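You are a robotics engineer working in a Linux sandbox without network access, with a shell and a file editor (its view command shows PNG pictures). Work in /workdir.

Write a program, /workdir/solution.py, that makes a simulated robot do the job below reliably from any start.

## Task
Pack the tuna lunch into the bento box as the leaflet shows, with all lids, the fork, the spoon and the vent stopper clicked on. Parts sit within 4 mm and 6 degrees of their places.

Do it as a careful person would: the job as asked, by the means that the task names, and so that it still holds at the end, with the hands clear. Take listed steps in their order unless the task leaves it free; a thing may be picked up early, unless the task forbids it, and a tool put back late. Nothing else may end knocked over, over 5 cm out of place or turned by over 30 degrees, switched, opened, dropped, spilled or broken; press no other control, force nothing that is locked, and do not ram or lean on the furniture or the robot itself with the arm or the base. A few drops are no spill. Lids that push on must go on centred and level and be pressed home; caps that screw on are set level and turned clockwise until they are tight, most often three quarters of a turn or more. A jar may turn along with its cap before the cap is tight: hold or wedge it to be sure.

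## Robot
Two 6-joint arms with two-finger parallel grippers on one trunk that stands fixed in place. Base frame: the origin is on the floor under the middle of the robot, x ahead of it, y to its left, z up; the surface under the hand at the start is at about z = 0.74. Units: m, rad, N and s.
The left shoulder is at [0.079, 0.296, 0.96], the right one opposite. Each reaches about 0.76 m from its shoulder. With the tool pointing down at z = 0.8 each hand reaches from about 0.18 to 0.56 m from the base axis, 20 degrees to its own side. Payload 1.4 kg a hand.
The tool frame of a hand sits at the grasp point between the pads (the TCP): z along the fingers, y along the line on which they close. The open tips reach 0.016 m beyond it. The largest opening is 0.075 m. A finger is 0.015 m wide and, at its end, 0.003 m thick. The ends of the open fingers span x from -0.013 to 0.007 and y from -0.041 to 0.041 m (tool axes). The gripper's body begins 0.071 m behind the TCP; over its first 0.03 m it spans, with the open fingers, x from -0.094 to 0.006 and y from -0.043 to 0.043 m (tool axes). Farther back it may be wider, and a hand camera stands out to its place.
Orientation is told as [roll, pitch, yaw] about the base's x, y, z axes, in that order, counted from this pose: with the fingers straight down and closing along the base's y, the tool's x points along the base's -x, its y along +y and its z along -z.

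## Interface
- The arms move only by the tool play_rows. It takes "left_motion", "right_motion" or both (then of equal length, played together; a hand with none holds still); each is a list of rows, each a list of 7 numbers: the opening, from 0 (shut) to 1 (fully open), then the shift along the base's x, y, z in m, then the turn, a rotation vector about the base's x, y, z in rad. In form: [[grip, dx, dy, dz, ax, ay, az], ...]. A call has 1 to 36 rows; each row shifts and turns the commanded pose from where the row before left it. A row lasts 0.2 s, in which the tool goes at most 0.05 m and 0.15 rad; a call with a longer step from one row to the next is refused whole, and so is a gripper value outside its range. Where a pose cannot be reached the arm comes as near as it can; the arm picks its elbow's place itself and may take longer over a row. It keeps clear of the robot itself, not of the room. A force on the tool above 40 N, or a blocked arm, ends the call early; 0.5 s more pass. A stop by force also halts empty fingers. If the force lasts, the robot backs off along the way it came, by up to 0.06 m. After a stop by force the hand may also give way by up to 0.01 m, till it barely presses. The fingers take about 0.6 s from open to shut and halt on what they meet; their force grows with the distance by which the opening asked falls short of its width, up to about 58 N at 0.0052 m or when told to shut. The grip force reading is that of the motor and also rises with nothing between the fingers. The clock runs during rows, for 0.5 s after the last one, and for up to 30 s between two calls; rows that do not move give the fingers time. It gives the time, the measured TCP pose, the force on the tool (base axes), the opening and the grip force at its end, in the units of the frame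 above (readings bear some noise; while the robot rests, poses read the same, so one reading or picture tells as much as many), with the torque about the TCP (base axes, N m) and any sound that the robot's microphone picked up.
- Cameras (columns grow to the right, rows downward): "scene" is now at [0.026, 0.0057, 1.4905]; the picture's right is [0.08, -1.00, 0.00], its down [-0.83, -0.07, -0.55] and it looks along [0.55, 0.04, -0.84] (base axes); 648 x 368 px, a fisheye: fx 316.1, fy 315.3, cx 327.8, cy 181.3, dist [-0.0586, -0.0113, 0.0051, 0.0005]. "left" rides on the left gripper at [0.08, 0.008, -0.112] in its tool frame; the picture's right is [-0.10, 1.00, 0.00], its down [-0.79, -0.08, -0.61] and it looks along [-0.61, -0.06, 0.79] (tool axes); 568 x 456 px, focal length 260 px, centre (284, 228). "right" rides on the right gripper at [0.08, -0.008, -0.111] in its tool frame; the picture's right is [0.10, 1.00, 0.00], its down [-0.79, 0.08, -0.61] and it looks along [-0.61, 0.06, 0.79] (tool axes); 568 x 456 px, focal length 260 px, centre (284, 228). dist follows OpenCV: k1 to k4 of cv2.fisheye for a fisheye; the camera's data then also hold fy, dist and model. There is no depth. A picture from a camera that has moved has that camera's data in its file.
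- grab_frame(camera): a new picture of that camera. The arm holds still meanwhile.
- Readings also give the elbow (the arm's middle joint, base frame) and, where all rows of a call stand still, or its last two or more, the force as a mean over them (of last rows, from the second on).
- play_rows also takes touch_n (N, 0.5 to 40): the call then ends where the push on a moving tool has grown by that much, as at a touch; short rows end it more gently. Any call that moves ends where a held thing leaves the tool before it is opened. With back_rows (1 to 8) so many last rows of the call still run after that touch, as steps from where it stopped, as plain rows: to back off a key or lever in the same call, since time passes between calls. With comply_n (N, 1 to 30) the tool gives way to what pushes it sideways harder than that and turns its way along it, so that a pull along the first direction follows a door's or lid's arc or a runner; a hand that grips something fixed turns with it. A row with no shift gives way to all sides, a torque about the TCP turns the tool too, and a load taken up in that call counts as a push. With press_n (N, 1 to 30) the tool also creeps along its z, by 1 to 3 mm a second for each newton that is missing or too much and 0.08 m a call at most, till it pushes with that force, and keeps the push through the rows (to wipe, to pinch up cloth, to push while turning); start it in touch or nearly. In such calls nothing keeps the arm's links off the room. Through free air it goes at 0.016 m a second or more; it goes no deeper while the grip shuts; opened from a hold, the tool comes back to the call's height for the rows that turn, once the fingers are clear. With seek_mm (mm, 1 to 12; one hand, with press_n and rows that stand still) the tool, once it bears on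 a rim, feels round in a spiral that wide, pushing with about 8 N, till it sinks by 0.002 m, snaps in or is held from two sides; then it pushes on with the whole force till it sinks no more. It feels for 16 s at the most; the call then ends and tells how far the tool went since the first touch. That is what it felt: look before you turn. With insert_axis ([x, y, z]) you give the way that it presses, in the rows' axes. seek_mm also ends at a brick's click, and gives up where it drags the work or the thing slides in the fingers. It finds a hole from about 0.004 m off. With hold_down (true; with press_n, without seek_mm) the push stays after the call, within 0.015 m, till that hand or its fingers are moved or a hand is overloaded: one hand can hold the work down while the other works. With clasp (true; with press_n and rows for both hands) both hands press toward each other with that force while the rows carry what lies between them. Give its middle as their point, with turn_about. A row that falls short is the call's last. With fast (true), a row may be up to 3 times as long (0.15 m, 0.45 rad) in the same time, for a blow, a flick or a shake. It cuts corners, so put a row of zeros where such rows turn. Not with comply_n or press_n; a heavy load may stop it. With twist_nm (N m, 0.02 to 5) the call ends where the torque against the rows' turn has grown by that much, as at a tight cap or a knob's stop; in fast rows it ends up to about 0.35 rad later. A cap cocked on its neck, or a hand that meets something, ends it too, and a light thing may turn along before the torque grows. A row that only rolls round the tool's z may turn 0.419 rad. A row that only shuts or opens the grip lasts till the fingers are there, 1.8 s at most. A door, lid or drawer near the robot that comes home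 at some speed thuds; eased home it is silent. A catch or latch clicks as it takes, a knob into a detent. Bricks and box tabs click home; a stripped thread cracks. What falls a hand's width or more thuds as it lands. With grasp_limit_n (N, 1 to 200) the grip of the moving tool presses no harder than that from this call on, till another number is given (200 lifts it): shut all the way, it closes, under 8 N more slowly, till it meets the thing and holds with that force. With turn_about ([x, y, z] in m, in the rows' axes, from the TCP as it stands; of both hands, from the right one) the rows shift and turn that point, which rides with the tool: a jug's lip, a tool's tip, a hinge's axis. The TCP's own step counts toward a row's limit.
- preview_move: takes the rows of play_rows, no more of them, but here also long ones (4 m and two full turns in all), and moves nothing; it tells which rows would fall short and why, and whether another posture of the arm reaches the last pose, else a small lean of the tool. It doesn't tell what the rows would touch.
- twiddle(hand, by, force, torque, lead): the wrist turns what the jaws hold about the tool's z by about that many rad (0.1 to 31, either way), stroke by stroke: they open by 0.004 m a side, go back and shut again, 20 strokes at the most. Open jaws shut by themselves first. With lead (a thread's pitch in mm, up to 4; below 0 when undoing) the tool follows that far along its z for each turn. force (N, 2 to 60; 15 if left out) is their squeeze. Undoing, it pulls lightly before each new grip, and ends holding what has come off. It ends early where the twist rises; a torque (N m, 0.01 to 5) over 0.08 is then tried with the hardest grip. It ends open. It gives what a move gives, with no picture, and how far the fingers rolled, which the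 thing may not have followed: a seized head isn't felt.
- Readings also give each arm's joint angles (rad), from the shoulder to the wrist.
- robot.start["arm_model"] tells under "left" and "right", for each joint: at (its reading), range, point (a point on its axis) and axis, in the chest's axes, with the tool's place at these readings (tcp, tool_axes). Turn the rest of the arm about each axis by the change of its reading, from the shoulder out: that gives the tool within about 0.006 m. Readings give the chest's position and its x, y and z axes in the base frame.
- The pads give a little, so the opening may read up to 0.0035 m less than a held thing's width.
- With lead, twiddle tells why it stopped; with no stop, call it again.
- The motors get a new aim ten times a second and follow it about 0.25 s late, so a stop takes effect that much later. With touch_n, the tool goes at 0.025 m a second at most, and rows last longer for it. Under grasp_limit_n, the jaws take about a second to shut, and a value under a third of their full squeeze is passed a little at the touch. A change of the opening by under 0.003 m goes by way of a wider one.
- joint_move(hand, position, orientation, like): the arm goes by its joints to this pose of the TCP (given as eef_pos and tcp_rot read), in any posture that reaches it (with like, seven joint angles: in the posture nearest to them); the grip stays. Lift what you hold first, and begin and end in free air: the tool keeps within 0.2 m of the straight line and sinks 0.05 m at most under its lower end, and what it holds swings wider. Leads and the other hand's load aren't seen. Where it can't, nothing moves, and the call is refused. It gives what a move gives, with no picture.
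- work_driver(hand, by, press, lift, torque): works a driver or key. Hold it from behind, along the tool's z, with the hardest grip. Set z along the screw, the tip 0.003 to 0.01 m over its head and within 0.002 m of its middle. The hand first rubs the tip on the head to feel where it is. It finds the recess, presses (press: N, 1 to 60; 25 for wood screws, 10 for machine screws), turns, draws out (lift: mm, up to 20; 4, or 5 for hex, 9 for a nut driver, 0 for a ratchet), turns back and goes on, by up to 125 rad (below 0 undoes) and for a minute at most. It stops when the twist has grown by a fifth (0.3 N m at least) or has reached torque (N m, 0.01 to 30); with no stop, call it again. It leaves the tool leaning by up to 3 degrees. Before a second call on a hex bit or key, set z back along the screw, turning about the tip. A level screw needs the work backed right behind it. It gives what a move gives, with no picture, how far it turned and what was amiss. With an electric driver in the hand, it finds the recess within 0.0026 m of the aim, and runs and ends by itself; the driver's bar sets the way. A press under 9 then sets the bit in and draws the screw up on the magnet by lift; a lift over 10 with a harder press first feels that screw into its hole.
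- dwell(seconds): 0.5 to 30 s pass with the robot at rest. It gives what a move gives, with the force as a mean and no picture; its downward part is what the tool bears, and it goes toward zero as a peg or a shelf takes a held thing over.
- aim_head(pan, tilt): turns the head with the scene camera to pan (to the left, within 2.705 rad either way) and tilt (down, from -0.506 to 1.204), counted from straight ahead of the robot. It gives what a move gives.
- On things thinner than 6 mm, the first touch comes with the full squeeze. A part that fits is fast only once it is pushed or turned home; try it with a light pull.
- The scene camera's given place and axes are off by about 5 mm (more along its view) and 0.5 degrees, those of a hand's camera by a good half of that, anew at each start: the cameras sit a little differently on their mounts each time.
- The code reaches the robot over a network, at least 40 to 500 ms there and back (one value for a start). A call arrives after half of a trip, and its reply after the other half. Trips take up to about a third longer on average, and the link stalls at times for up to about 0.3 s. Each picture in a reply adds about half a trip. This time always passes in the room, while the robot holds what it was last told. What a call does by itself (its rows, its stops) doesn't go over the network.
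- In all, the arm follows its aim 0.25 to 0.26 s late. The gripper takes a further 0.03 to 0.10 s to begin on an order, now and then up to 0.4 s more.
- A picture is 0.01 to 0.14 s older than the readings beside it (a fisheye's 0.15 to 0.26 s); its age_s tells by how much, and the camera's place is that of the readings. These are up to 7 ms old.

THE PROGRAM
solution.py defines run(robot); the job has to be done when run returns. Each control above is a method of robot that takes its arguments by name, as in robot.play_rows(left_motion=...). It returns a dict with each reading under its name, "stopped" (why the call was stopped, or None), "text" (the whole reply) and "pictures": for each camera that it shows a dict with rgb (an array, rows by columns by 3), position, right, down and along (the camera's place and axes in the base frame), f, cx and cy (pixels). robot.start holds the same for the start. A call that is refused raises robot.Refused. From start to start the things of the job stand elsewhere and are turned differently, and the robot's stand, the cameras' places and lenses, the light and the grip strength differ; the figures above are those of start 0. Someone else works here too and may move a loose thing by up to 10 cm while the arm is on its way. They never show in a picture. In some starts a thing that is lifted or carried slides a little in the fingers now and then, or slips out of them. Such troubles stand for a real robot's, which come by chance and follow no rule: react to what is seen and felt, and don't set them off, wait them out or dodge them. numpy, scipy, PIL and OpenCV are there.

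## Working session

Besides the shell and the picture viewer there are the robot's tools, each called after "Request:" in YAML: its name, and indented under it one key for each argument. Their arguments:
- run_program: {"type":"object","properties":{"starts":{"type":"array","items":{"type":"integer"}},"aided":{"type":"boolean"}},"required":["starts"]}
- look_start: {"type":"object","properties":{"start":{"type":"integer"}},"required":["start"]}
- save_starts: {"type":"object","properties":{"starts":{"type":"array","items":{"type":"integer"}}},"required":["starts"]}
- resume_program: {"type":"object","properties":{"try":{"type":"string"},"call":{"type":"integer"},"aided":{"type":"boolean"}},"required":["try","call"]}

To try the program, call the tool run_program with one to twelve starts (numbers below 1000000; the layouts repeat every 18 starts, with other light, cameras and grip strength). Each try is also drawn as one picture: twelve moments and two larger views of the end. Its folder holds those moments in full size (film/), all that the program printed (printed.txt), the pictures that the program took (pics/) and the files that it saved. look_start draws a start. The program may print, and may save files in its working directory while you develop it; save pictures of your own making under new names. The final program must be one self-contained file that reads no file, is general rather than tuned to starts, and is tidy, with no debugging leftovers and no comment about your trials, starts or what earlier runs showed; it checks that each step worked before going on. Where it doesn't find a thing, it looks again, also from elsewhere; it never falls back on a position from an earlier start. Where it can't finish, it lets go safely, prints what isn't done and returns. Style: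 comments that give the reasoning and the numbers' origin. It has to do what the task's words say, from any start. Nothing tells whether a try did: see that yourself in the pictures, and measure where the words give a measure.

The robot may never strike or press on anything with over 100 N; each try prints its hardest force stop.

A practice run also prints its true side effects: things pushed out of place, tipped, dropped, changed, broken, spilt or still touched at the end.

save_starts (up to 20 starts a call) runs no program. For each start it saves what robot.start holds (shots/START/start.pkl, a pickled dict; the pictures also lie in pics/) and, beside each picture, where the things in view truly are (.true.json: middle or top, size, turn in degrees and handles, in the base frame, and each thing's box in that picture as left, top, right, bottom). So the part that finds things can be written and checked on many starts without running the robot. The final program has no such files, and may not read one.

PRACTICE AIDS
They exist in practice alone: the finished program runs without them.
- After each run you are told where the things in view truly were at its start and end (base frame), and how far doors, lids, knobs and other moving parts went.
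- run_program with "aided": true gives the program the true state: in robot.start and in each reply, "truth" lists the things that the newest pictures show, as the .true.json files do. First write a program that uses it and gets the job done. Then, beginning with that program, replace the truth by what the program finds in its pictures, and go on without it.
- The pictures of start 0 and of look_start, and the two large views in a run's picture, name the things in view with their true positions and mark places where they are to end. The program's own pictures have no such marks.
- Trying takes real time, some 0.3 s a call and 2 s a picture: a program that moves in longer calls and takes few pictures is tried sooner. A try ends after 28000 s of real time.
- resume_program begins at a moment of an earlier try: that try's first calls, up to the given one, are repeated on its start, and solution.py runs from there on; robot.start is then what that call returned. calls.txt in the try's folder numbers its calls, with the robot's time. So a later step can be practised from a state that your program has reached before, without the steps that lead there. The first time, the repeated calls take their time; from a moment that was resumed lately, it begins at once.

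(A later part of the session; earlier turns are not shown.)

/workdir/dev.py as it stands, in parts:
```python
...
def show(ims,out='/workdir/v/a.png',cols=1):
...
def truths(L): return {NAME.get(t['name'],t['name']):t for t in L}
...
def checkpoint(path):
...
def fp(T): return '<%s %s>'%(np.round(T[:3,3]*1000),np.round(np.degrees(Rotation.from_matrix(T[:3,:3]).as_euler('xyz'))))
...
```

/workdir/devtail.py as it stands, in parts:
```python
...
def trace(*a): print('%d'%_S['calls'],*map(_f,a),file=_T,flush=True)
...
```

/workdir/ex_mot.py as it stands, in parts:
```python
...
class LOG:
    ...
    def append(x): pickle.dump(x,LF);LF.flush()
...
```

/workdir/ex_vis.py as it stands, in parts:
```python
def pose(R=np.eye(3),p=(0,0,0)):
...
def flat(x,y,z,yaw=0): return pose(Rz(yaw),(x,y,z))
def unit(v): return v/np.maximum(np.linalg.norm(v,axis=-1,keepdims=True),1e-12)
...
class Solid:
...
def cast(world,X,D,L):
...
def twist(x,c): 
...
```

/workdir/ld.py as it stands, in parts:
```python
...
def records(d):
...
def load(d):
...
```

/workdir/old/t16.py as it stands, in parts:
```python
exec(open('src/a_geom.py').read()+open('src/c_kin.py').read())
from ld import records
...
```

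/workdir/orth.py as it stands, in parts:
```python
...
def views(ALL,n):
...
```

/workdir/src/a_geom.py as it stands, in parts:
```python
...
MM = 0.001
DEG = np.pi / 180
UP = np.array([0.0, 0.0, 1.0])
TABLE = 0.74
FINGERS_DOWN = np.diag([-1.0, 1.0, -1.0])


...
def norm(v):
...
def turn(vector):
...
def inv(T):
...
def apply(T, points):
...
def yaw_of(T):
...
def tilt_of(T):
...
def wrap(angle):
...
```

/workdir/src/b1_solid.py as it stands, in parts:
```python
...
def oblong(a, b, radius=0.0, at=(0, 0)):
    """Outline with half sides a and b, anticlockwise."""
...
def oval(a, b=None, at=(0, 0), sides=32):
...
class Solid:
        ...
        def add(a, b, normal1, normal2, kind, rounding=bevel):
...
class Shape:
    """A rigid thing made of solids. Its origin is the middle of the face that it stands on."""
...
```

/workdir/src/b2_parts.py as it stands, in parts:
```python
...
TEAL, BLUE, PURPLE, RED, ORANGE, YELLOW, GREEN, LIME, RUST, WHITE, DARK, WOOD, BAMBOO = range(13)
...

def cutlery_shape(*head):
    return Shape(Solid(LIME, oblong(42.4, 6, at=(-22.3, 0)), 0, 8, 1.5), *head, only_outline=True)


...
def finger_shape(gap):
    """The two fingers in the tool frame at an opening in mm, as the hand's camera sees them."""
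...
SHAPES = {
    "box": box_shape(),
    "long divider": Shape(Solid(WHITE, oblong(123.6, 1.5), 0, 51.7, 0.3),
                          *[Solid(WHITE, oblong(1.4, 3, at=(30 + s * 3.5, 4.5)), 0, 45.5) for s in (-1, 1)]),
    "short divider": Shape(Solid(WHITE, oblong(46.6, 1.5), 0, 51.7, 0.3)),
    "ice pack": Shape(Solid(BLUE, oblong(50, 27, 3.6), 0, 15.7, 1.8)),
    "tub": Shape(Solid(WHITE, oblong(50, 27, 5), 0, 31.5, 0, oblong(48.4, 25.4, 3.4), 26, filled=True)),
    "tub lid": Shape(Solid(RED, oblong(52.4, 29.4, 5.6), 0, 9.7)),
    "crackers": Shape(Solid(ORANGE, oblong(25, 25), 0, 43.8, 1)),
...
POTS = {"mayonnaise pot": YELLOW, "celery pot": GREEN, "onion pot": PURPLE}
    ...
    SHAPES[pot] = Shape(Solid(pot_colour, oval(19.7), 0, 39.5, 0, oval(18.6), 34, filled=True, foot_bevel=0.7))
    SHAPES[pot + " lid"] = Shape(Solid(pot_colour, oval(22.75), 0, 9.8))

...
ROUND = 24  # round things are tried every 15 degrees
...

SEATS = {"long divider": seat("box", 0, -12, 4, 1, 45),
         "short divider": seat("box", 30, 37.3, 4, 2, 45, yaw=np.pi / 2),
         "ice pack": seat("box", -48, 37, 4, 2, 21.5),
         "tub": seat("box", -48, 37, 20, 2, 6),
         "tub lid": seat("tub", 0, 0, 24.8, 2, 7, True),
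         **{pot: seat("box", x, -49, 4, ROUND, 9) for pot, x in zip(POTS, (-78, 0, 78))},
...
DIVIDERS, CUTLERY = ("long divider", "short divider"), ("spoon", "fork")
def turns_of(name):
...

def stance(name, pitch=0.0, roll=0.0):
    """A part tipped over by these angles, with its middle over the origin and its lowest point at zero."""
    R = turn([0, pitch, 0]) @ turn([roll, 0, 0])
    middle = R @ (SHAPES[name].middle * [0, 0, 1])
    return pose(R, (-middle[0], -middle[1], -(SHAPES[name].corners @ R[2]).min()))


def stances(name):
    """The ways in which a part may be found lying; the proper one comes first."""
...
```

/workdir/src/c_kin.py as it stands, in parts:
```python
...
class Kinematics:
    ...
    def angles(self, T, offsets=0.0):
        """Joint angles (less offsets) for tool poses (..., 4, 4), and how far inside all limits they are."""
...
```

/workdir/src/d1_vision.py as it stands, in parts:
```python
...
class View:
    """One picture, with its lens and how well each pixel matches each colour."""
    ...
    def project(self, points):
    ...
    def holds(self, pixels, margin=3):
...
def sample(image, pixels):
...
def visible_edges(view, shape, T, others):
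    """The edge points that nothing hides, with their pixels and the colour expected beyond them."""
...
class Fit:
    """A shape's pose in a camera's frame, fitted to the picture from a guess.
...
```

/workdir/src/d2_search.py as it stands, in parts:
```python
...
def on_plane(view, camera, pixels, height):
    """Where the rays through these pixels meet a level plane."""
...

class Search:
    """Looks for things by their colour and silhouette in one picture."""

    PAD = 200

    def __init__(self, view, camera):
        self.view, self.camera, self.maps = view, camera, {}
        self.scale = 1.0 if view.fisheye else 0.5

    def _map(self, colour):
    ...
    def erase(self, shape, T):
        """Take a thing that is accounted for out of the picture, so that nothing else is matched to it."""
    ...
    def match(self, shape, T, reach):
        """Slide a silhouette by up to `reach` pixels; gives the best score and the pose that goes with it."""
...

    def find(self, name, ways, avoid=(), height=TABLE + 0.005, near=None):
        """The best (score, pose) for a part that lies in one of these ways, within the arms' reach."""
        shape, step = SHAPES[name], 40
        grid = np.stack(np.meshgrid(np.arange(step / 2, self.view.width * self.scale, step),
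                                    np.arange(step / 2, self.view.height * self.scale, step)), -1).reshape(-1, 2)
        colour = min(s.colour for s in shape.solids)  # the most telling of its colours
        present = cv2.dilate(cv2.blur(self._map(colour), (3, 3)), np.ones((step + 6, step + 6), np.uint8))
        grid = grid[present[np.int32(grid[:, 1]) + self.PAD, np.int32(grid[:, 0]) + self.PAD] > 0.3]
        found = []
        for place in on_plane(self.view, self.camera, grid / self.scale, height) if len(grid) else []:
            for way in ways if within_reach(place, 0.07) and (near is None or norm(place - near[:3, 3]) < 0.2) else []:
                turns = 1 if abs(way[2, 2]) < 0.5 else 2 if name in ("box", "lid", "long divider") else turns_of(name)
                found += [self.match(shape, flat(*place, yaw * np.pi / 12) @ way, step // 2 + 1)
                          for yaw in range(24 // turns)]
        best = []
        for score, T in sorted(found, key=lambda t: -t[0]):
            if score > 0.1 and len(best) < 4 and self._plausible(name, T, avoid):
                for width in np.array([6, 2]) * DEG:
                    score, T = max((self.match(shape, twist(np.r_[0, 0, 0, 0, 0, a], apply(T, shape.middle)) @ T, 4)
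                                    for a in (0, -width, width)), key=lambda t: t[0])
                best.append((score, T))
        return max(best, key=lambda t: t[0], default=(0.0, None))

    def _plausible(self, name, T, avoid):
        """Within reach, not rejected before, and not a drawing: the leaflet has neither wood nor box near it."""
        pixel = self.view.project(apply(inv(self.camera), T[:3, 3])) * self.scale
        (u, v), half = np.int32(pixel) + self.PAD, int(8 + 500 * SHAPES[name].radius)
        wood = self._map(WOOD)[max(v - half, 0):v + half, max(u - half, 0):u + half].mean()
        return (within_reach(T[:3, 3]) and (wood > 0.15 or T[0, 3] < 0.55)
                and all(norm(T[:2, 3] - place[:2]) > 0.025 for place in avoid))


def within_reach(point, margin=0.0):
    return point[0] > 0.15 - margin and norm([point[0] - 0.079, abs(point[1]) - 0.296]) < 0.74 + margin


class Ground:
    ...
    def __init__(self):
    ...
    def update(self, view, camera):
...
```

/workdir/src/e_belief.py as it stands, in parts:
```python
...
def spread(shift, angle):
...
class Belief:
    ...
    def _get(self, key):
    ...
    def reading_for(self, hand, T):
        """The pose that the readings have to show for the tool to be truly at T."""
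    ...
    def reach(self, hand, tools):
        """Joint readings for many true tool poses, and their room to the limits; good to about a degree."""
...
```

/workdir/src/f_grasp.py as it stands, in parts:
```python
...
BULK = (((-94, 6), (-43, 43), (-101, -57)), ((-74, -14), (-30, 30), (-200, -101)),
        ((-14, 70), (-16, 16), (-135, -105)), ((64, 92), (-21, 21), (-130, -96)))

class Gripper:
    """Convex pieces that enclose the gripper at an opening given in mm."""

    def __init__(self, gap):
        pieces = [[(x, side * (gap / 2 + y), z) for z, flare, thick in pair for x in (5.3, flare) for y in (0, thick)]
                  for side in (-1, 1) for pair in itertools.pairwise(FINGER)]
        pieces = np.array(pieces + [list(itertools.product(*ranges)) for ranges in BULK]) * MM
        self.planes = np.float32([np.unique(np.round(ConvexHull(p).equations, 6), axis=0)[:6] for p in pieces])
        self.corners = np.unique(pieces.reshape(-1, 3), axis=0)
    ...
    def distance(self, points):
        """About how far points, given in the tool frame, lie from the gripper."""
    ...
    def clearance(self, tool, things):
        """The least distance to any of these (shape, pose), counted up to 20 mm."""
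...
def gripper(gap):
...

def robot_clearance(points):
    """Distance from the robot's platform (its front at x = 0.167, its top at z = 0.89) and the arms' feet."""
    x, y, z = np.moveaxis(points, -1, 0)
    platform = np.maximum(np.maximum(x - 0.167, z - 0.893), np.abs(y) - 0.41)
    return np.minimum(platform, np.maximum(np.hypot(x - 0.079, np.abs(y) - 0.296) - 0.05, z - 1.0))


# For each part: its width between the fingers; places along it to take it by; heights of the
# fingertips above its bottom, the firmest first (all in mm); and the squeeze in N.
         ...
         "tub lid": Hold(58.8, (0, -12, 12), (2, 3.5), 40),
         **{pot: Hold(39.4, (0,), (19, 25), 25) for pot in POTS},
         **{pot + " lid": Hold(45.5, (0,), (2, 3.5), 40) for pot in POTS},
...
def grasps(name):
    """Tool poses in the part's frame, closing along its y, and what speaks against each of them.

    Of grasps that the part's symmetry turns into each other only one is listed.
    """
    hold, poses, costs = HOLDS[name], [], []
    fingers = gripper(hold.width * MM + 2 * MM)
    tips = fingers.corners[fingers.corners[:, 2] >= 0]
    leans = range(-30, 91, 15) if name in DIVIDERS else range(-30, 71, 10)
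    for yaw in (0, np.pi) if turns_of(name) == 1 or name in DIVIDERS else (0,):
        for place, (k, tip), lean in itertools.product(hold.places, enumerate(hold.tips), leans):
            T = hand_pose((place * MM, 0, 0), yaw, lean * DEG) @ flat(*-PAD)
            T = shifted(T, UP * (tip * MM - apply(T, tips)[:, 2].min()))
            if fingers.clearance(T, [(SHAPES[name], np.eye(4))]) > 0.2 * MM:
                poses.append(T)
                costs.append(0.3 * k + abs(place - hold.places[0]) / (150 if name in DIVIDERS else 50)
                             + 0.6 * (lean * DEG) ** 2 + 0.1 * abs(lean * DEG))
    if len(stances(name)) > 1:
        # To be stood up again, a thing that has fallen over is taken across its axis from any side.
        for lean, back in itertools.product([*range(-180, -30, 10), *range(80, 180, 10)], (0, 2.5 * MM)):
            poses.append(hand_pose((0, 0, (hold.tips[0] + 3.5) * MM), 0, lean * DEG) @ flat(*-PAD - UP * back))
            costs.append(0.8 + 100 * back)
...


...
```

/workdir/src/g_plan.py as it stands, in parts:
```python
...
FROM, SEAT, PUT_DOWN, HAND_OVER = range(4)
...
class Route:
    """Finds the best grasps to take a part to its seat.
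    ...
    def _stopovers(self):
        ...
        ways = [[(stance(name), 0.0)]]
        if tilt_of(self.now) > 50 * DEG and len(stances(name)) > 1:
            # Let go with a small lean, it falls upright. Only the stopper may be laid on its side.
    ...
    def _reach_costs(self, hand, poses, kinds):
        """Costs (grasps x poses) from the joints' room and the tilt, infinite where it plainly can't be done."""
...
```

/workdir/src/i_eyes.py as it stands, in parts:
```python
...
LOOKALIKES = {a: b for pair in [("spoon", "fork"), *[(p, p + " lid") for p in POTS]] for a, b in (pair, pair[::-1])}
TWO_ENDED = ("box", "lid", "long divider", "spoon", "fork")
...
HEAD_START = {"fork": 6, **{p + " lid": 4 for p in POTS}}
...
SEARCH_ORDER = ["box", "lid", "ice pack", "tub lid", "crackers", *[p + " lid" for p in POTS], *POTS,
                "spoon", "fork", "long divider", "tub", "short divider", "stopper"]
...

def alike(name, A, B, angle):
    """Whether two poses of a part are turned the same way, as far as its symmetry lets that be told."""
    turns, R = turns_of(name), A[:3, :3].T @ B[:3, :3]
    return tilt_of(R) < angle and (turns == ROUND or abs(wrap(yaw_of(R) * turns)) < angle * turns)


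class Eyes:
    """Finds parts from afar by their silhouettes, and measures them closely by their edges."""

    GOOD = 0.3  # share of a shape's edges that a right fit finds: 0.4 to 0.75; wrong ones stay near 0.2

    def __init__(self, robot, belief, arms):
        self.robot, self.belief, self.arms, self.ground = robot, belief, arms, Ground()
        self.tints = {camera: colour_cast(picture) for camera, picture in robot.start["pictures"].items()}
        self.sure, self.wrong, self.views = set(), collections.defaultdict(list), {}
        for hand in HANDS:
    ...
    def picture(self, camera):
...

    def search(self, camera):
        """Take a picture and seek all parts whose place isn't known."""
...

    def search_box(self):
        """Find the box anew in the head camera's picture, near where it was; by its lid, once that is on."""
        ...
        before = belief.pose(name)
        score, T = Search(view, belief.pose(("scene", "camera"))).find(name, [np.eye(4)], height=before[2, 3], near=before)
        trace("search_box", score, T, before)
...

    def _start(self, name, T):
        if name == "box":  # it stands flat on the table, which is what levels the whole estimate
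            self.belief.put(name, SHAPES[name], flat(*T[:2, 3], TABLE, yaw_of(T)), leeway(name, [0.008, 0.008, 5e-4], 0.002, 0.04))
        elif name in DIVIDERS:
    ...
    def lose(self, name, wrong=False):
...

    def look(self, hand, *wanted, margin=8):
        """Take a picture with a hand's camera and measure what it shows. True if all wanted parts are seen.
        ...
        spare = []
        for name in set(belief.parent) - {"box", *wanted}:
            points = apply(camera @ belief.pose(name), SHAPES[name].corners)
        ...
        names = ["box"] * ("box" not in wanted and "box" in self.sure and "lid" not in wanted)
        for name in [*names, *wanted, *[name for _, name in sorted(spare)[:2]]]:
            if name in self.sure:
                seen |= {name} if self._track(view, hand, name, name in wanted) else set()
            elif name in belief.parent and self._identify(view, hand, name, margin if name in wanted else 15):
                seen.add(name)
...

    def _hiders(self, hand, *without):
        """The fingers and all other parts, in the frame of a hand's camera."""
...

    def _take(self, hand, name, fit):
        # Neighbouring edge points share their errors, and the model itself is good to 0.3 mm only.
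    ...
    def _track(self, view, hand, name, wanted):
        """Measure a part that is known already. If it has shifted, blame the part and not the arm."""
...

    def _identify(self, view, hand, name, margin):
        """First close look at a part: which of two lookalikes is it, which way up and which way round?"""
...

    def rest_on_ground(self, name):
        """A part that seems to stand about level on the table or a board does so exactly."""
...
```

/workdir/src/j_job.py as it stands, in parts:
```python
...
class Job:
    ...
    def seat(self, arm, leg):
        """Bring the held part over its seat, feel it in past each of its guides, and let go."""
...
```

```bash
cd /workdir; export OMP_NUM_THREADS=1 OPENBLAS_NUM_THREADS=1; cat > t60.py <<'E'
from dev import *
B,G,c=checkpoint('runs/012_start18/ck_339.pkl');name='mayonnaise pot'
print(name in B.parent, fp(B.pose('box')))
B2,_,_=checkpoint('runs/012_start18/ck_308.pkl')
if name not in B.parent: B=B2
R=Route(B,G,name);goal=B.pose('box')@SEATS[name].pose;print(fp(goal),fp(B.pose(name)))
poses=np.array([goal@s for s in R.spins]);C=R._reach_costs('left',poses,np.full(24,SEAT))
for g,m in zip(*np.nonzero(np.isfinite(C))):
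    tool=poses[m]@R.grasps[g];rd=B.reading_for('left',tool);hull=gripper(R.width+.008).points
    print(fp(tool@pose(FINGERS_DOWN)),'%.2f room %.2f rc %.0f/%.0f gap %.1f'%(C[g,m],B.kinematics['left'].angles(rd)[1],1000*robot_clearance(apply(tool,hull)).min(),1000*robot_clearance(apply(rd,hull)).min(),1000*gripper(R.width+.003).clearance(tool,R.things)))
print(B._get(('left','joints'))/DEG)
E
python t60.py | head -40
```

```text
True <[287. 275. 740.] [-0.  0.  3.]>
<[212. 222. 744.] [-0.  0.  3.]> <[ 273. -544.  745.] [0. 0. 6.]>
<[218. 223. 780.] [-0. 30.  3.]> 0.40 room 0.71 rc 18/15 gap -7.8
<[218. 224. 780.] [-0. 30. 18.]> 0.46 room 0.76 rc 16/12 gap -9.9
<[217. 226. 780.] [-0. 30. 33.]> 0.46 room 0.75 rc 16/11 gap -12.5
<[216. 227. 780.] [-0. 30. 48.]> 0.46 room 0.64 rc 16/13 gap -12.4
<[215. 228. 780.] [-0. 30. 63.]> 0.46 room 0.52 rc 16/16 gap -12.3
<[213. 228. 780.] [ 0. 30. 78.]> 0.78 room 0.38 rc 7/10 gap -12.5
<[214. 217. 780.] [ -0.  30. -72.]> 0.65 room 0.75 rc 10/10 gap -4.2
<[215. 217. 780.] [ -0.  30. -57.]> 0.46 room 0.70 rc 16/9 gap -6.2
<[216. 219. 780.] [ -0.  30. -42.]> 0.46 room 0.67 rc 16/9 gap -6.7
<[217. 220. 780.] [ -0.  30. -27.]> 0.46 room 0.66 rc 16/9 gap -14.4
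<[218. 221. 780.] [ -0.  30. -12.]> 0.46 room 0.67 rc 16/13 gap -14.3
<[216. 223. 780.] [-0. 20.  3.]> 0.70 room 0.75 rc 7/0 gap -5.5
<[216. 224. 780.] [-0. 20. 18.]> 0.70 room 0.70 rc 4/0 gap -6.6
<[215. 225. 780.] [-0. 20. 33.]> 0.70 room 0.62 rc 4/1 gap -4.6
<[215. 226. 780.] [-0. 20. 48.]> 0.70 room 0.53 rc 5/3 gap -5.4
<[214. 226. 780.] [-0. 20. 63.]> 0.70 room 0.43 rc 7/7 gap -5.9
<[213. 227. 780.] [ 0. 20. 78.]> 0.86 room 0.31 rc 5/10 gap -6.5
<[213. 219. 780.] [ -0.  20. -72.]> 0.75 room 0.71 rc 8/4 gap -5.5
<[214. 219. 780.] [ -0.  20. -57.]> 0.70 room 0.76 rc 7/0 gap -5.9
<[215. 220. 780.] [ -0.  20. -42.]> 0.70 room 0.79 rc 4/-0 gap -7.0
<[215. 221. 780.] [ -0.  20. -27.]> 0.70 room 0.80 rc 4/-0 gap -6.0
<[216. 222. 780.] [ -0.  20. -12.]> 0.70 room 0.79 rc 5/-0 gap -5.8
<[218. 223. 786.] [-0. 30.  3.]> 0.26 room 0.68 rc 22/15 gap -7.0
<[218. 224. 786.] [-0. 30. 18.]> 0.26 room 0.74 rc 20/15 gap -6.5
<[217. 226. 786.] [-0. 30. 33.]> 0.26 room 0.75 rc 19/16 gap -9.1
<[216. 227. 786.] [-0. 30. 48.]> 0.31 room 0.64 rc 19/16 gap -11.5
<[215. 228. 786.] [-0. 30. 63.]> 0.46 room 0.52 rc 16/17 gap -9.1
<[213. 228. 786.] [ 0. 30. 78.]> 0.78 room 0.38 rc 7/10 gap -11.5
<[214. 217. 786.] [ -0.  30. -72.]> 0.65 room 0.73 rc 10/10 gap -6.5
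<[215. 217. 786.] [ -0.  30. -57.]> 0.37 room 0.68 rc 19/12 gap -5.5
<[216. 219. 786.] [ -0.  30. -42.]> 0.27 room 0.65 rc 19/12 gap -8.7
<[217. 220. 786.] [ -0.  30. -27.]> 0.26 room 0.64 rc 19/14 gap -9.8
<[218. 221. 786.] [ -0.  30. -12.]> 0.26 room 0.65 rc 21/15 gap -9.8
<[216. 223. 786.] [-0. 20.  3.]> 0.50 room 0.76 rc 10/6 gap -5.0
<[216. 224. 786.] [-0. 20. 18.]> 0.50 room 0.70 rc 10/4 gap -2.6
<[215. 225. 786.] [-0. 20. 33.]> 0.50 room 0.63 rc 8/5 gap -4.3
<[215. 226. 786.] [-0. 20. 48.]> 0.50 room 0.54 rc 9/7 gap -4.2
<[214. 226. 786.] [-0. 20. 63.]> 0.60 room 0.43 rc 10/10 gap -4.6
```

```bash
cd /workdir; export OMP_NUM_THREADS=1 OPENBLAS_NUM_THREADS=1; python - <<'E'
from dev import *
import json
for s in range(18):
    t={}
    for c in ('scene','left','right'): t.update(truths(json.load(open(f'shots/{s}/pics/000_{c}.true.json'))['things']))
    n=min(t,key=lambda n:t[n]['centre'][1]);m=max(t,key=lambda n:t[n]['centre'][1]);print(s,n,np.round(np.array(t[n]['centre'][:2])*1000),m,np.round(np.array(t[m]['centre'][:2])*1000),len(t))
E
python mont.py $(for s in 0 1 2 3 5 9 12 16 17; do echo shots/$s/pics/000_scene.png; done) -c 3 -s 0.75 -o v/a.png
```

```text
0 crackers [ 543. -238.] lid [301. 658.] 16
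1 tub [ 460. -347.] short divider [590. 596.] 16
2 mayonnaise pot lid [ 470. -444.] short divider [672. 488.] 16
3 celery pot [ 363. -439.] lid [378. 473.] 16
4 mayonnaise pot lid [ 366. -442.] lid [319. 505.] 16
5 mayonnaise pot [ 218. -286.] lid [311. 630.] 16
6 celery pot lid [ 283. -480.] lid [276. 493.] 16
7 onion pot lid [ 334. -417.] short divider [515. 441.] 16
8 tub lid [ 440. -392.] short divider [541. 502.] 16
9 celery pot [ 477. -343.] short divider [609. 568.] 16
10 celery pot [ 230. -449.] lid [318. 480.] 16
11 celery pot lid [ 354. -370.] lid [348. 566.] 16
12 celery pot lid [ 377. -307.] lid [382. 645.] 16
13 tub lid [ 278. -500.] short divider [480. 381.] 16
14 onion pot lid [ 375. -376.] lid [326. 609.] 16
15 celery pot lid [ 418. -475.] short divider [489. 436.] 16
16 mayonnaise pot lid [ 220. -310.] lid [311. 658.] 16
17 tub lid [ 348. -340.] lid [397. 576.] 16
```

View /workdir/v/a.png

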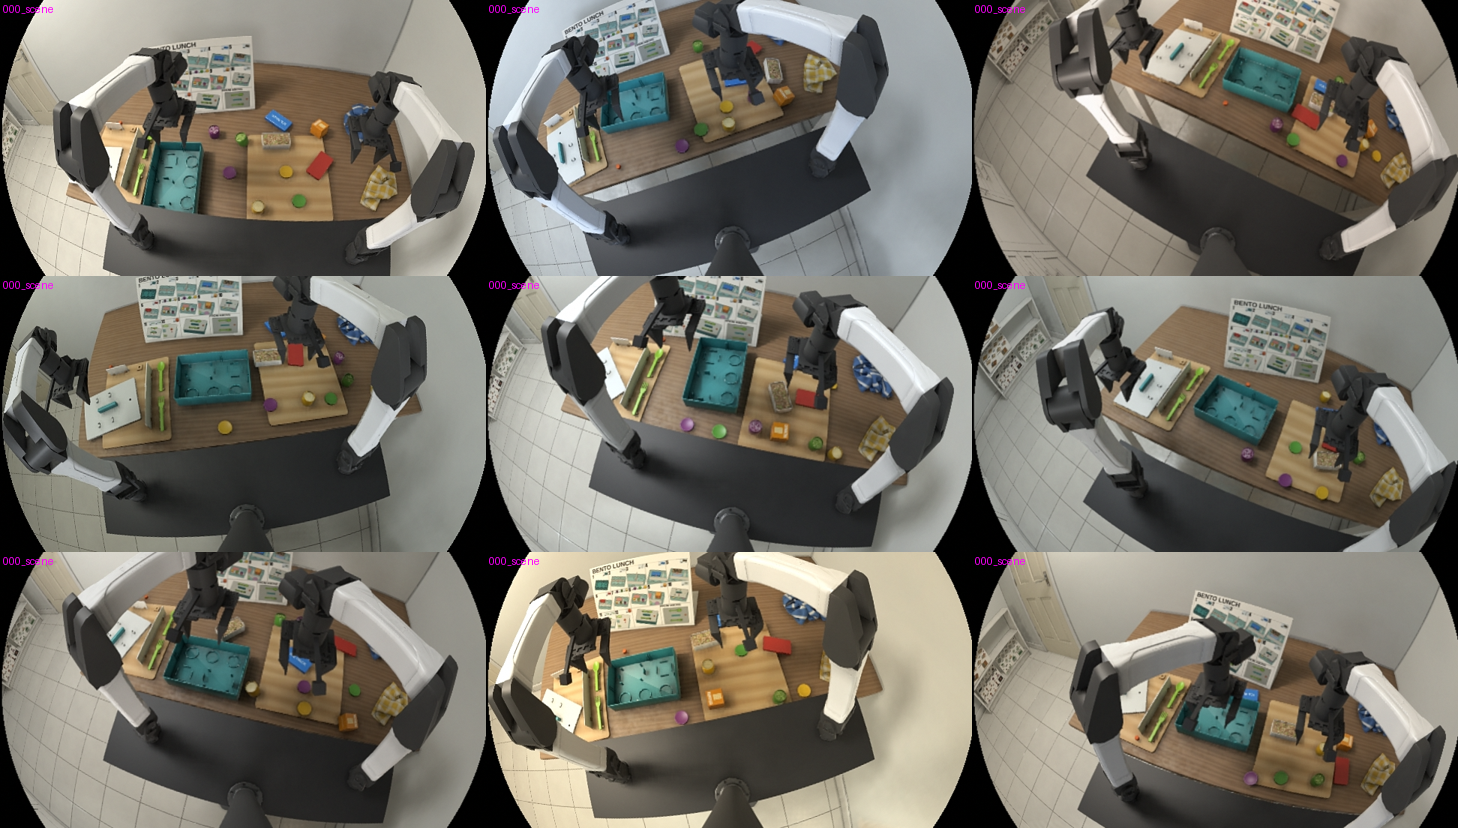

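```bash
cd /workdir; export OMP_NUM_THREADS=1 OPENBLAS_NUM_THREADS=1; cp -r src src_012; cat > ed1.py <<'E'
import re
def sub(f,a,b,n=1):
    p='/workdir/src/'+f;s=open(p).read()
    assert s.count(a)>=1,(f,a)
    assert n==0 or s.count(a)==n,(f,a,s.count(a))
    open(p,'w').write(s.replace(a,b))
def between(f,a,b,new):
    p='/workdir/src/'+f;s=open(p).read();i=s.index(a);j=s.index(b,i) if b else len(s)
    open(p,'w').write(s[:i]+new+s[j:])
E
cat > e1.py <<'E'
from ed1 import *
# wall
for f in ('g_plan.py','h_arm.py','j_job.py'): sub(f,'robot_clearance','room_clearance',0)
between('f_grasp.py','def robot_clearance','# For each part: its width','''def room_clearance(points):
    """Distance from the robot's platform (its front at x = 0.167, its top at z = 0.89), the arms' feet and the wall."""
    x, y, z = np.moveaxis(points, -1, 0)
    platform = np.maximum(np.maximum(x - 0.167, z - 0.893), np.abs(y) - 0.41)
    feet = np.maximum(np.hypot(x - 0.079, np.abs(y) - 0.296) - 0.05, z - 1.0)
    return np.minimum(np.minimum(platform, feet), y - WALL)


''')
sub('a_geom.py','TABLE = 0.74\n','TABLE = 0.74\nWALL = -0.61  # the room\'s right wall can be as near as this y\n')
sub('d2_search.py','return point[0] > 0.15 - margin and norm([point[0] - 0.079, abs(point[1]) - 0.296]) < 0.74 + margin',
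 'x, y = point[0], point[1]\n    return min(x - 0.15, y - WALL - 0.05, 0.74 - np.hypot(x - 0.079, abs(y) - 0.296)) > -margin')
sub('f_grasp.py','(19, 25), 25)','(19, 25, 31), 25)')
sub('f_grasp.py','''class Gripper:''','''BODY = Shape(*[Solid(DARK, oblong(np.ptp(x) / 2, np.ptp(y) / 2, at=(np.mean(x), 0)), *z, weight=0) for x, y, z in BULK])


class Gripper:''')
# lids are hollow from below
sub('b2_parts.py','def cutlery_shape','''def cap_shape(colour, outline, inner, height):
    """A lid that is hollow from below, 7 mm deep."""
    return Shape(Solid(colour, outline, 0, height), Solid(colour, inner, -7, 0, 0, inner, -7, axes=np.diag([1, -1, -1])))


def cutlery_shape''')
sub('b2_parts.py','"long divider": seat("box", 0, -12, 4, 1, 45)','"long divider": seat("box", 0, -12, 4, 1, 46.5)')
sub('b2_parts.py','37.3, 4, 2, 45,','37.3, 4, 2, 46.5,')
E
python e1.py; ls runs/006_start4; python - <<'E'
from dev import *
ims=[]
for d in ('runs/012_start25','runs/012_start27'):
  for n,k,r in records(d):
    if n=='grab_frame': pic=r['pictures'][k['camera']]
    if n=='look' and k['wanted'] and k['wanted'][0] in('crackers','ice pack') and k['gap']>0.06 and len(ims)<10:
        m=k['wanted'][0]
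        if m not in k['W']: continue
        v=View(pic,k['tint']);c=v.project(apply(k['W'][m],SHAPES[m].middle));x,y=np.int32(np.clip(c-80,0,None))
        ims.append(cv2.resize(np.uint8(np.clip(v.image[y:y+160,x:x+160],0,255)),(280,280),interpolation=cv2.INTER_CUBIC))
show(ims,cols=5)
E
```

```text
calls.txt
film
film.png
log.pkl
pics
printed.txt
solution.py
```

View /workdir/v/a.png

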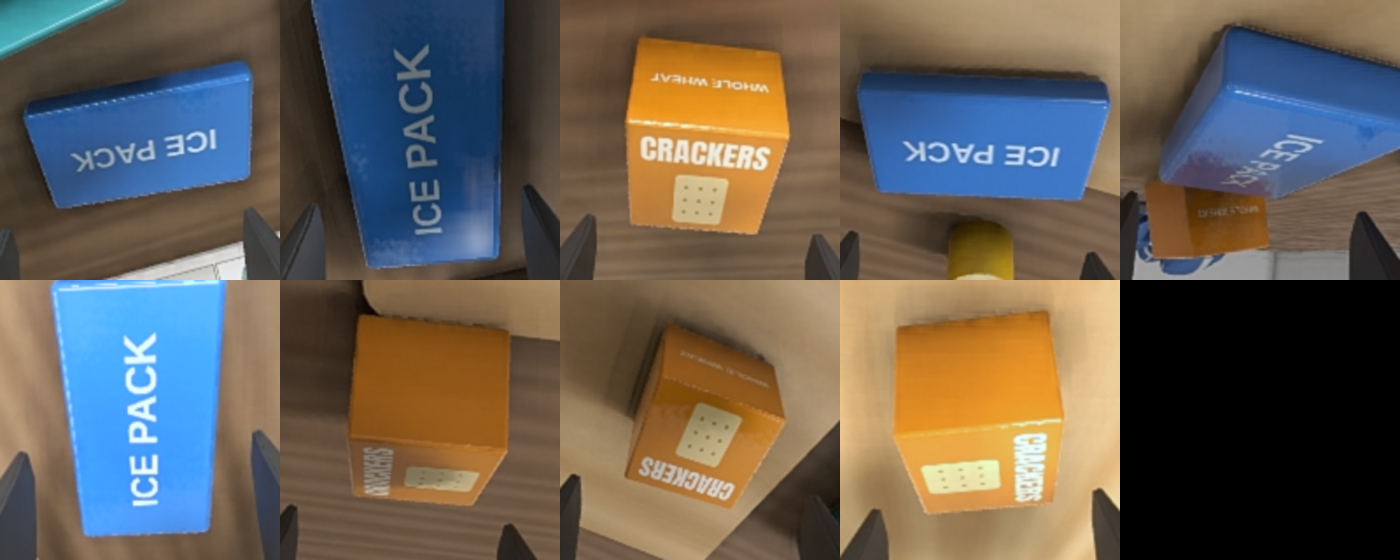

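```bash
cd /workdir; export OMP_NUM_THREADS=1 OPENBLAS_NUM_THREADS=1; cat > e2.py <<'E'
from ed1 import *
between('b2_parts.py','def cap_shape','def cutlery_shape','''def cap_shape(colour, outline, inner, height):
    """A lid that is hollow from below, 7 mm deep."""
    return Shape(Solid(colour, outline, -height, 0, 0, inner, -7, axes=np.diag([1, -1, -1])))


''')
sub('b2_parts.py','Shape(Solid(RED, oblong(52.4, 29.4, 5.6), 0, 9.7))','cap_shape(RED, oblong(52.4, 29.4, 5.6), oblong(50.5, 27.5, 3.7), 9.7)')
sub('b2_parts.py','Shape(Solid(pot_colour, oval(22.75), 0, 9.8))','cap_shape(pot_colour, oval(22.75), oval(20.5), 9.8)')
between('b2_parts.py','def stance(name',None,'''def stance(name, tilt=0.0, toward=0.0):
    """A part turned about its axis and then tipped over, with its middle over the origin and its lowest point at zero."""
    R = turn([0, tilt, 0]) @ turn([0, 0, toward])
    middle = R @ (SHAPES[name].middle * [0, 0, 1])
    return pose(R, (-middle[0], -middle[1], -(SHAPES[name].corners @ R[2]).min()))


def flipped(name, T, axis):
    """A part's pose after half a turn about one of its own axes."""
    return T @ twist(np.r_[0, 0, 0, np.pi * np.eye(3)[axis]], SHAPES[name].middle)
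''')
sub('f_grasp.py','if len(stances(name)) > 1:','if name in (*POTS, "stopper"):')
sub('g_plan.py','and len(stances(name)) > 1:','and name in (*POTS, "stopper"):')
# search
between('d2_search.py','    def find(self, name','    def _plausible','''    def polish(self, shape, T, axes, steps):
        """Turn a silhouette about these axes by ever smaller steps (degrees) while that makes it fit better."""
        best = self.match(shape, T, 4)
        for step, axis in itertools.product(steps, axes):
            about, T = apply(best[1], shape.middle), best[1]
            best = max([best] + [self.match(shape, twist(np.r_[0, 0, 0, axis * a * DEG], about) @ T, 4) for a in (-step, step)],
                       key=lambda t: t[0])
        return best

    def find(self, name, avoid=(), height=TABLE + 0.005, near=None, ways=(np.eye(4),)):
        """The best (score, pose) for a part that lies in one of these ways, within the arms' reach."""
        shape, step = SHAPES[name], 40
        grid = np.stack(np.meshgrid(np.arange(step / 2, self.view.width * self.scale, step),
                                    np.arange(step / 2, self.view.height * self.scale, step)), -1).reshape(-1, 2)
        colour = min(s.colour for s in shape.solids)  # the most telling of its colours
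        present = cv2.dilate(cv2.blur(self._map(colour), (3, 3)), np.ones((step + 6, step + 6), np.uint8))
        grid = grid[present[np.int32(grid[:, 1]) + self.PAD, np.int32(grid[:, 0]) + self.PAD] > 0.3]
        found, turns = [], 1 if name in CUTLERY else max(turns_of(name), 2)
        for place in on_plane(self.view, self.camera, grid / self.scale, height) if len(grid) else []:
            if within_reach(place, 0.07) and (near is None or norm(place[:2] - near[:2]) < 0.2):
                found += [self.match(shape, flat(*place, yaw * np.pi / 12) @ way, step // 2 + 1)
                          for way in ways for yaw in range(24 // turns)]
        found = [T for score, T in sorted(found, key=lambda t: -t[0]) if score > 0.1 and self._plausible(name, T, avoid)]
        return max((self.polish(shape, T, [UP], (6, 2)) for T in found[:4]), key=lambda t: t[0], default=(0.0, None))

    def tumbled(self, name, place, levels):
        """The five poses that best explain the silhouette of a part that lies any way up near a place."""
        shape, turns, found = SHAPES[name], max(turns_of(name), 2), []
        pixel = self.view.project(apply(inv(self.camera), place))
        ways = [stance(name, tilt * DEG, k * np.pi / 6) for tilt in (30, 60, 90) for k in range(max(12 // turns, 1))]
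        for level, way in itertools.product(levels, [stance(name), *ways]):
            x, y, _ = on_plane(self.view, self.camera, [pixel], level + apply(way, shape.middle)[2])[0]
            found += [self.match(shape, flat(x, y, level, yaw * np.pi / 12) @ way, 24)
                      for yaw in range(24 // turns if way[2, 2] == 1 else 24)]
        best = []
        for _, T in sorted(found, key=lambda t: -t[0]):
            if len(best) < 5 and not any(alike(name, B, other, 0.6) for other in best for B in flips(name, T)):
                best.append(T)
        return [self.polish(shape, T, np.eye(3), (10, 5, 2))[1] for T in best]

''')
sub('d2_search.py','''class Search:''','''def alike(name, A, B, angle):
    """Whether two poses of a part are turned the same way, as far as its symmetry lets that be told."""
    turns, R = turns_of(name), A[:3, :3].T @ B[:3, :3]
    return tilt_of(R) < angle and (turns == ROUND or abs(wrap(yaw_of(R) * turns)) < angle * turns)


def flips(name, T):
    """The poses that differ for the job but give about the same silhouette."""
    return [T] + [flipped(name, T, axis) for axis in range(0 if name == "short divider" else 3 if turns_of(name) == 1 else 1)]


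class Search:''')
sub('d2_search.py','''    def __init__(self, view, camera):
        self.view, self.camera, self.maps = view, camera, {}
        self.scale = 1.0 if view.fisheye else 0.5''','''    def __init__(self, view, camera, fine=False):
        self.view, self.camera, self.maps = view, camera, {}
        self.scale = 1.0 if view.fisheye or fine else 0.5''')
between('i_eyes.py','def alike(','class Eyes','''def print_share(view, name, T):
    """How much of the middle of a pack's top face is pale print, or None if that face isn't toward the camera."""
    shape = SHAPES[name]
    points = apply(T, [shape.high * [x, y, 1] for x in np.linspace(-0.55, 0.55, 25) for y in np.linspace(-0.25, 0.25, 9)])
    if unit(-T[:3, 3]) @ T[:3, 2] > 0.3:
        saturation = sample(view.hsv[..., 1], view.project(points)[None])
        return np.mean(saturation < np.percentile(saturation, 95) - 0.25)


Glimpse = collections.namedtuple("Glimpse", "view camera hiders")
Option = collections.namedtuple("Option", "merit score kind pose covariance")


''')
sub('i_eyes.py','self.sure, self.wrong, self.views = set(), collections.defaultdict(list), {}','self.sure, self.fallen, self.wrong, self.views = set(), set(), collections.defaultdict(list), {}\n        self.glimpses = {}')
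between('i_eyes.py','    def search(self, camera)','    def search_box','''    def _search(self, view, camera, *without, fine=False):
        search = Search(view, self.belief.pose((camera, "camera")), fine)
        for name in set(self.belief.parent) - set(without):
            search.erase(SHAPES[name], self.belief.pose(name))
        return search

    def search(self, camera):
        """Take a picture and seek all parts whose place isn't known."""
        view = self.picture(camera)
        search = self._search(view, camera)
        self.ground.update(view, search.camera)
        for name in SEARCH_ORDER:
            if name not in self.belief.parent:
                ways = [np.eye(4)] + [stance(name, np.pi / 2, np.pi / 2)] * (name in self.fallen and name in DIVIDERS)
                score, T = search.find(name, self.wrong[name], TABLE + (0.014 if name in CUTLERY else 0.005), ways=ways)
                trace("search", camera, name, score, T)
                if score > 0.25:
                    search.erase(SHAPES[name], T)
                    self._start(name, T)

''')
sub('i_eyes.py','.find(name, [np.eye(4)], height=before[2, 3], near=before)','.find(name, height=before[2, 3], near=before[:3, 3])')
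sub('i_eyes.py','''    def _start(self, name, T):
''','''    def _start(self, name, T):
        self.glimpses.pop(name, None)
''')
sub('i_eyes.py','def look(self, hand, *wanted, margin=8):','def look(self, hand, *wanted, also=(), margin=8):')
sub('i_eyes.py','''        for name in [*names, *wanted, *[name for _, name in sorted(spare)[:2]]]:
            if name in self.sure:
                seen |= {name} if self._track(view, hand, name, name in wanted) else set()
            elif name in belief.parent and self._identify(view, hand, name, margin if name in wanted else 15):''','''        for name in [*names, *also, *wanted, *[name for _, name in sorted(spare)[:2]]]:
            if name in self.sure:
                seen |= {name} if self._track(view, hand, name, name in wanted) else set()
            elif name in belief.parent and self._identify(view, hand, name, name in wanted, margin if name in wanted else 15):''')
sub('i_eyes.py','for name in set(belief.parent) - {"box", *wanted}:','for name in set(belief.parent) - {"box", "stopper", *wanted, *self.fallen}:')
between('i_eyes.py','    def _hiders','    def _take','''    def _hiders(self, hand, *without, tool=None):
        """The grippers and all other parts, in the frame of a hand's camera; with `tool`, from that pose."""
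        belief = self.belief
        camera = inv(belief.pose((hand, "camera")))
        there = camera if tool is None else camera @ belief.pose(hand) @ inv(tool)
        things = [(SHAPES[n], (camera if belief.parent[n] == hand else there) @ belief.pose(n))
                  for n in belief.parent if n not in without]
        for other, arm in self.arms.items():
            if other == hand or arm.held:
                T = (camera if other == hand else there) @ belief.pose(other)
                things += [(finger_shape(round(arm.gap / MM)), T)] + [(BODY, T)] * (other != hand)
        return things

    def camera_at(self, hand, tool):
        return tool @ inv(self.belief.pose(hand)) @ self.belief.pose((hand, "camera"))

    def shown(self, hand, tool, name):
        """The length of a part's edges that the hand's camera would see from a pose."""
        seen = inv(self.camera_at(hand, tool)) @ self.belief.pose(name)
        return visible_edges(self.views[hand], SHAPES[name], seen, self._hiders(hand, name, tool=tool))["weight"].sum() * 3 * MM

    def in_sight(self, hand, tool, points):
        """Which of these points the hand's camera would see from a pose, and from near enough."""
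        seen = apply(inv(self.camera_at(hand, tool)), points)
        shown = (seen[:, 2] > 0.05) & (norm(seen) < 0.42) & self.views[hand].holds(self.views[hand].project(seen), 25)
        rays = seen[shown]
        shown[shown] = np.isinf(cast(self._hiders(hand, tool=tool), 0 * rays, unit(rays), norm(rays))[0])
        return shown

''')
between('i_eyes.py','    def _identify','    def rest_on_ground','''    def _judge(self, kind, T, covariance, glimpses):
        """Fit a guess to one picture after another. The covariance is in the base's axes."""
        merit, scores = 0.0, []
        for view, camera, hiders in glimpses:
            axes = np.kron(np.eye(2), camera[:3, :3].T)
            fit = Fit(view, SHAPES[kind], inv(camera) @ T, axes @ covariance @ axes.T, hiders)
            scores.append(fit.score)
            merit += max(fit.merit, 0) + HEAD_START.get(kind, 0)
            if fit.score > self.GOOD:
                T = camera @ fit.T
                covariance = np.linalg.inv(np.linalg.inv(covariance) + 0.1 * axes.T @ fit.information @ axes) + spread(MM, 0.01)
                share = print_share(view, kind, fit.T) if kind in ("ice pack", "crackers") else None
                merit += 0 if share is None else 150 * (min(share, 0.2) - 0.08)
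        return Option(merit, scores[0], kind, T, covariance)

    def _identify(self, view, hand, name, wanted, margin):
        """Close looks at a new part: which of two lookalikes is it, which way up and which way round?"""
        belief, shape, guess = self.belief, SHAPES[name], self.belief.pose(name)
        search = self._search(view, hand, name, LOOKALIKES.get(name), fine=name == "stopper")
        glimpses, earlier = self.glimpses.pop(name, ([], []))
        glimpses = [Glimpse(view, search.camera, self._hiders(hand, name)), *glimpses[:2]]
        axes = np.kron(np.eye(2), search.camera[:3, :3])
        covariance = axes @ belief.covariance((hand, "camera"), name)[1] @ axes.T
        place, level = apply(guess, shape.middle * [0, 0, 1]), max(apply(guess, shape.corners)[:, 2].min(), TABLE)
        options = [self._judge(o.kind, o.pose, o.covariance + spread(2 * MM, 0.03), glimpses) for o in earlier]
        for kind in {name, LOOKALIKES.get(name, name)} - self.sure:
            for k in range(1 + (name in TWO_ENDED)):
                T = flat(*place[:2], level, yaw_of(guess) + k * np.pi)
                T = search.match(SHAPES[kind], T, 22)[1] if shape.radius < 0.07 else T
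                options.append(self._judge(kind, T, covariance, glimpses))
        if wanted and name != "box" and (name in self.fallen or name == "stopper" or max(o.score for o in options) < 0.45):
            # In the box it may lie on top of other things, so its distance is in doubt.
            raised = "box" in belief.parent and SHAPES["box"].distance(apply(inv(belief.pose("box")), [[*place[:2], TABLE]])) < 0.03
            ray = np.r_[unit(place - search.camera[:3, 3]), 0, 0, 0]
            covariance = spread(3 * MM, 0.12) + np.outer(ray, ray) * (0.015 if raised else 0.008) ** 2
            for T in search.tumbled(name, place, TABLE + np.array([0.005, 0.035, 0.065][:3 if raised else 1])):
                options += [self._judge(name, B, covariance, glimpses) for B in flips(name, T)]
        options.sort(key=lambda o: -o.merit)
        options = [o for k, o in enumerate(options) if not any(
            o.kind == p.kind and alike(o.kind, o.pose, p.pose, 0.5) for p in options[:k])]
        trace("identify", name, [(o.kind[-4:], round(tilt_of(o.pose) / DEG), round(o.score, 2), round(o.merit, 1)) for o in options[:5]])
        best, lead = options[0], options[0].merit - max([o.merit for o in options[1:]], default=-99)
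        if best.score < self.GOOD + 0.08 or lead < margin * min(shape.radius / 0.025, 1):
            if wanted:
                self.glimpses = {name: (glimpses, options[:4])}
            return False
        if best.kind != name:
            if best.kind in belief.parent:
                self._start(name, belief.pose(best.kind))
            else:
                self.lose(name)
        self._start(best.kind, best.pose)
        self.sure.add(best.kind)
        fit = Fit(view, SHAPES[best.kind], inv(search.camera) @ best.pose, axes.T @ best.covariance @ axes, glimpses[0].hiders)
        if fit.score > self.GOOD:
            self._take(hand, best.kind, fit)
        self.rest_on_ground(best.kind)
        return best.kind == name

''')
E
python e2.py; grep -n "stances\|_start" src/*.py; grep -n "stopper" runs/012_start33/trace.txt | cut -c1-220 | head -30
```

```text
src/b1_solid.py:26:    """Distances at which rays enter and leave a convex body."""
src/h_arm.py:116:    def creep(self, T, distances, way=UP, within=0.7 * MM):
src/h_arm.py:118:        for distance in distances:
src/h_arm.py:122:                self.nudge(shifted(T, way * distances[-1]))
src/i_eyes.py:78:                    self._start(name, T)
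src/i_eyes.py:89:            self._start("box", T @ inv(before) @ belief.pose("box"))
src/i_eyes.py:91:    def _start(self, name, T):
src/i_eyes.py:235:                self._start(name, belief.pose(best.kind))
src/i_eyes.py:238:        self._start(best.kind, best.pose)
src/j_job.py:209:            self.eyes._start(name, flat(*leg.pose[:2, 3], leg.pose[2, 3]) @ stance(name))
17:4 search scene stopper 0.492 <[552.5 222.7 745. ] [0. 0. 2.]>
287:252 identify stopper ((pper -1 0.370 3) (pper 0 0.380 3) (pper 1 0.320 1) (pper 0 0.320 1) (pper 0 0.290 0))
295:268 identify stopper ((pper 1 0.410 4) (pper 0 0.370 3) (pper 0 0.380 3) (pper -1 0.340 2) (pper 0 0.300 0))
499:457 identify stopper ((pper 0 0.350 1) (pper -1 0.320 1) (pper 1 0.290 0) (pper 0 0.280 -1) (pper 0 0.220 -3))
549:515 ===== stopper sim 814 real 1168 cpu 54
551:517 identify stopper ((pper 1 0.430 4) (pper 0 0.430 4) (pper -1 0.340 2) (pper 0 0.330 1) (pper 0 0.260 -2))
552:517 look left pic 95 (stopper) MISSING
554:519 identify stopper ((pper 1 0.430 4) (pper 0 0.410 4) (pper 0 0.380 3) (pper -1 0.350 2) (pper 0 0.260 -2))
555:519 look left pic 96 (stopper) MISSING
557:521 identify stopper ((pper 1 0.650 11) (pper -1 0.520 11) (pper 0 0.340 2) (pper 0 0.330 1) (pper 0 0.270 -1))
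558:521 look left pic 97 (stopper) MISSING
559:521 TROUBLE stopper it isn't where it seemed to be
560:523 search scene stopper 0.000 None
561:525 search left stopper 0.000 None
562:527 search left stopper 0.000 None
563:529 search left stopper 0.000 None
564:531 search left stopper 0.000 None
565:533 search left stopper 0.000 None
566:535 search left stopper 0.000 None
567:537 search left stopper 0.000 None
568:539 search left stopper 0.000 None
569:542 search right stopper 0.000 None
570:544 search right stopper 0.000 None
571:546 search right stopper 0.000 None
572:548 search right stopper 0.000 None
573:548 TROUBLE stopper it is nowhere to be seen
574:550 search scene stopper 0.499 <[556.2 226.3 745. ] [0. 0. 6.]>
576:552 identify stopper ((pper 0 0.500 7) (pper 1 0.400 3) (pper -1 0.310 0) (pper 0 0.300 0) (pper 0 0.250 -2))
577:552 look left pic 112 (stopper) MISSING
579:554 identify stopper ((pper 1 0.450 5) (pper 0 0.380 3) (pper -1 0.350 3) (pper 0 0.380 2) (pper 0 0.250 -2))
```

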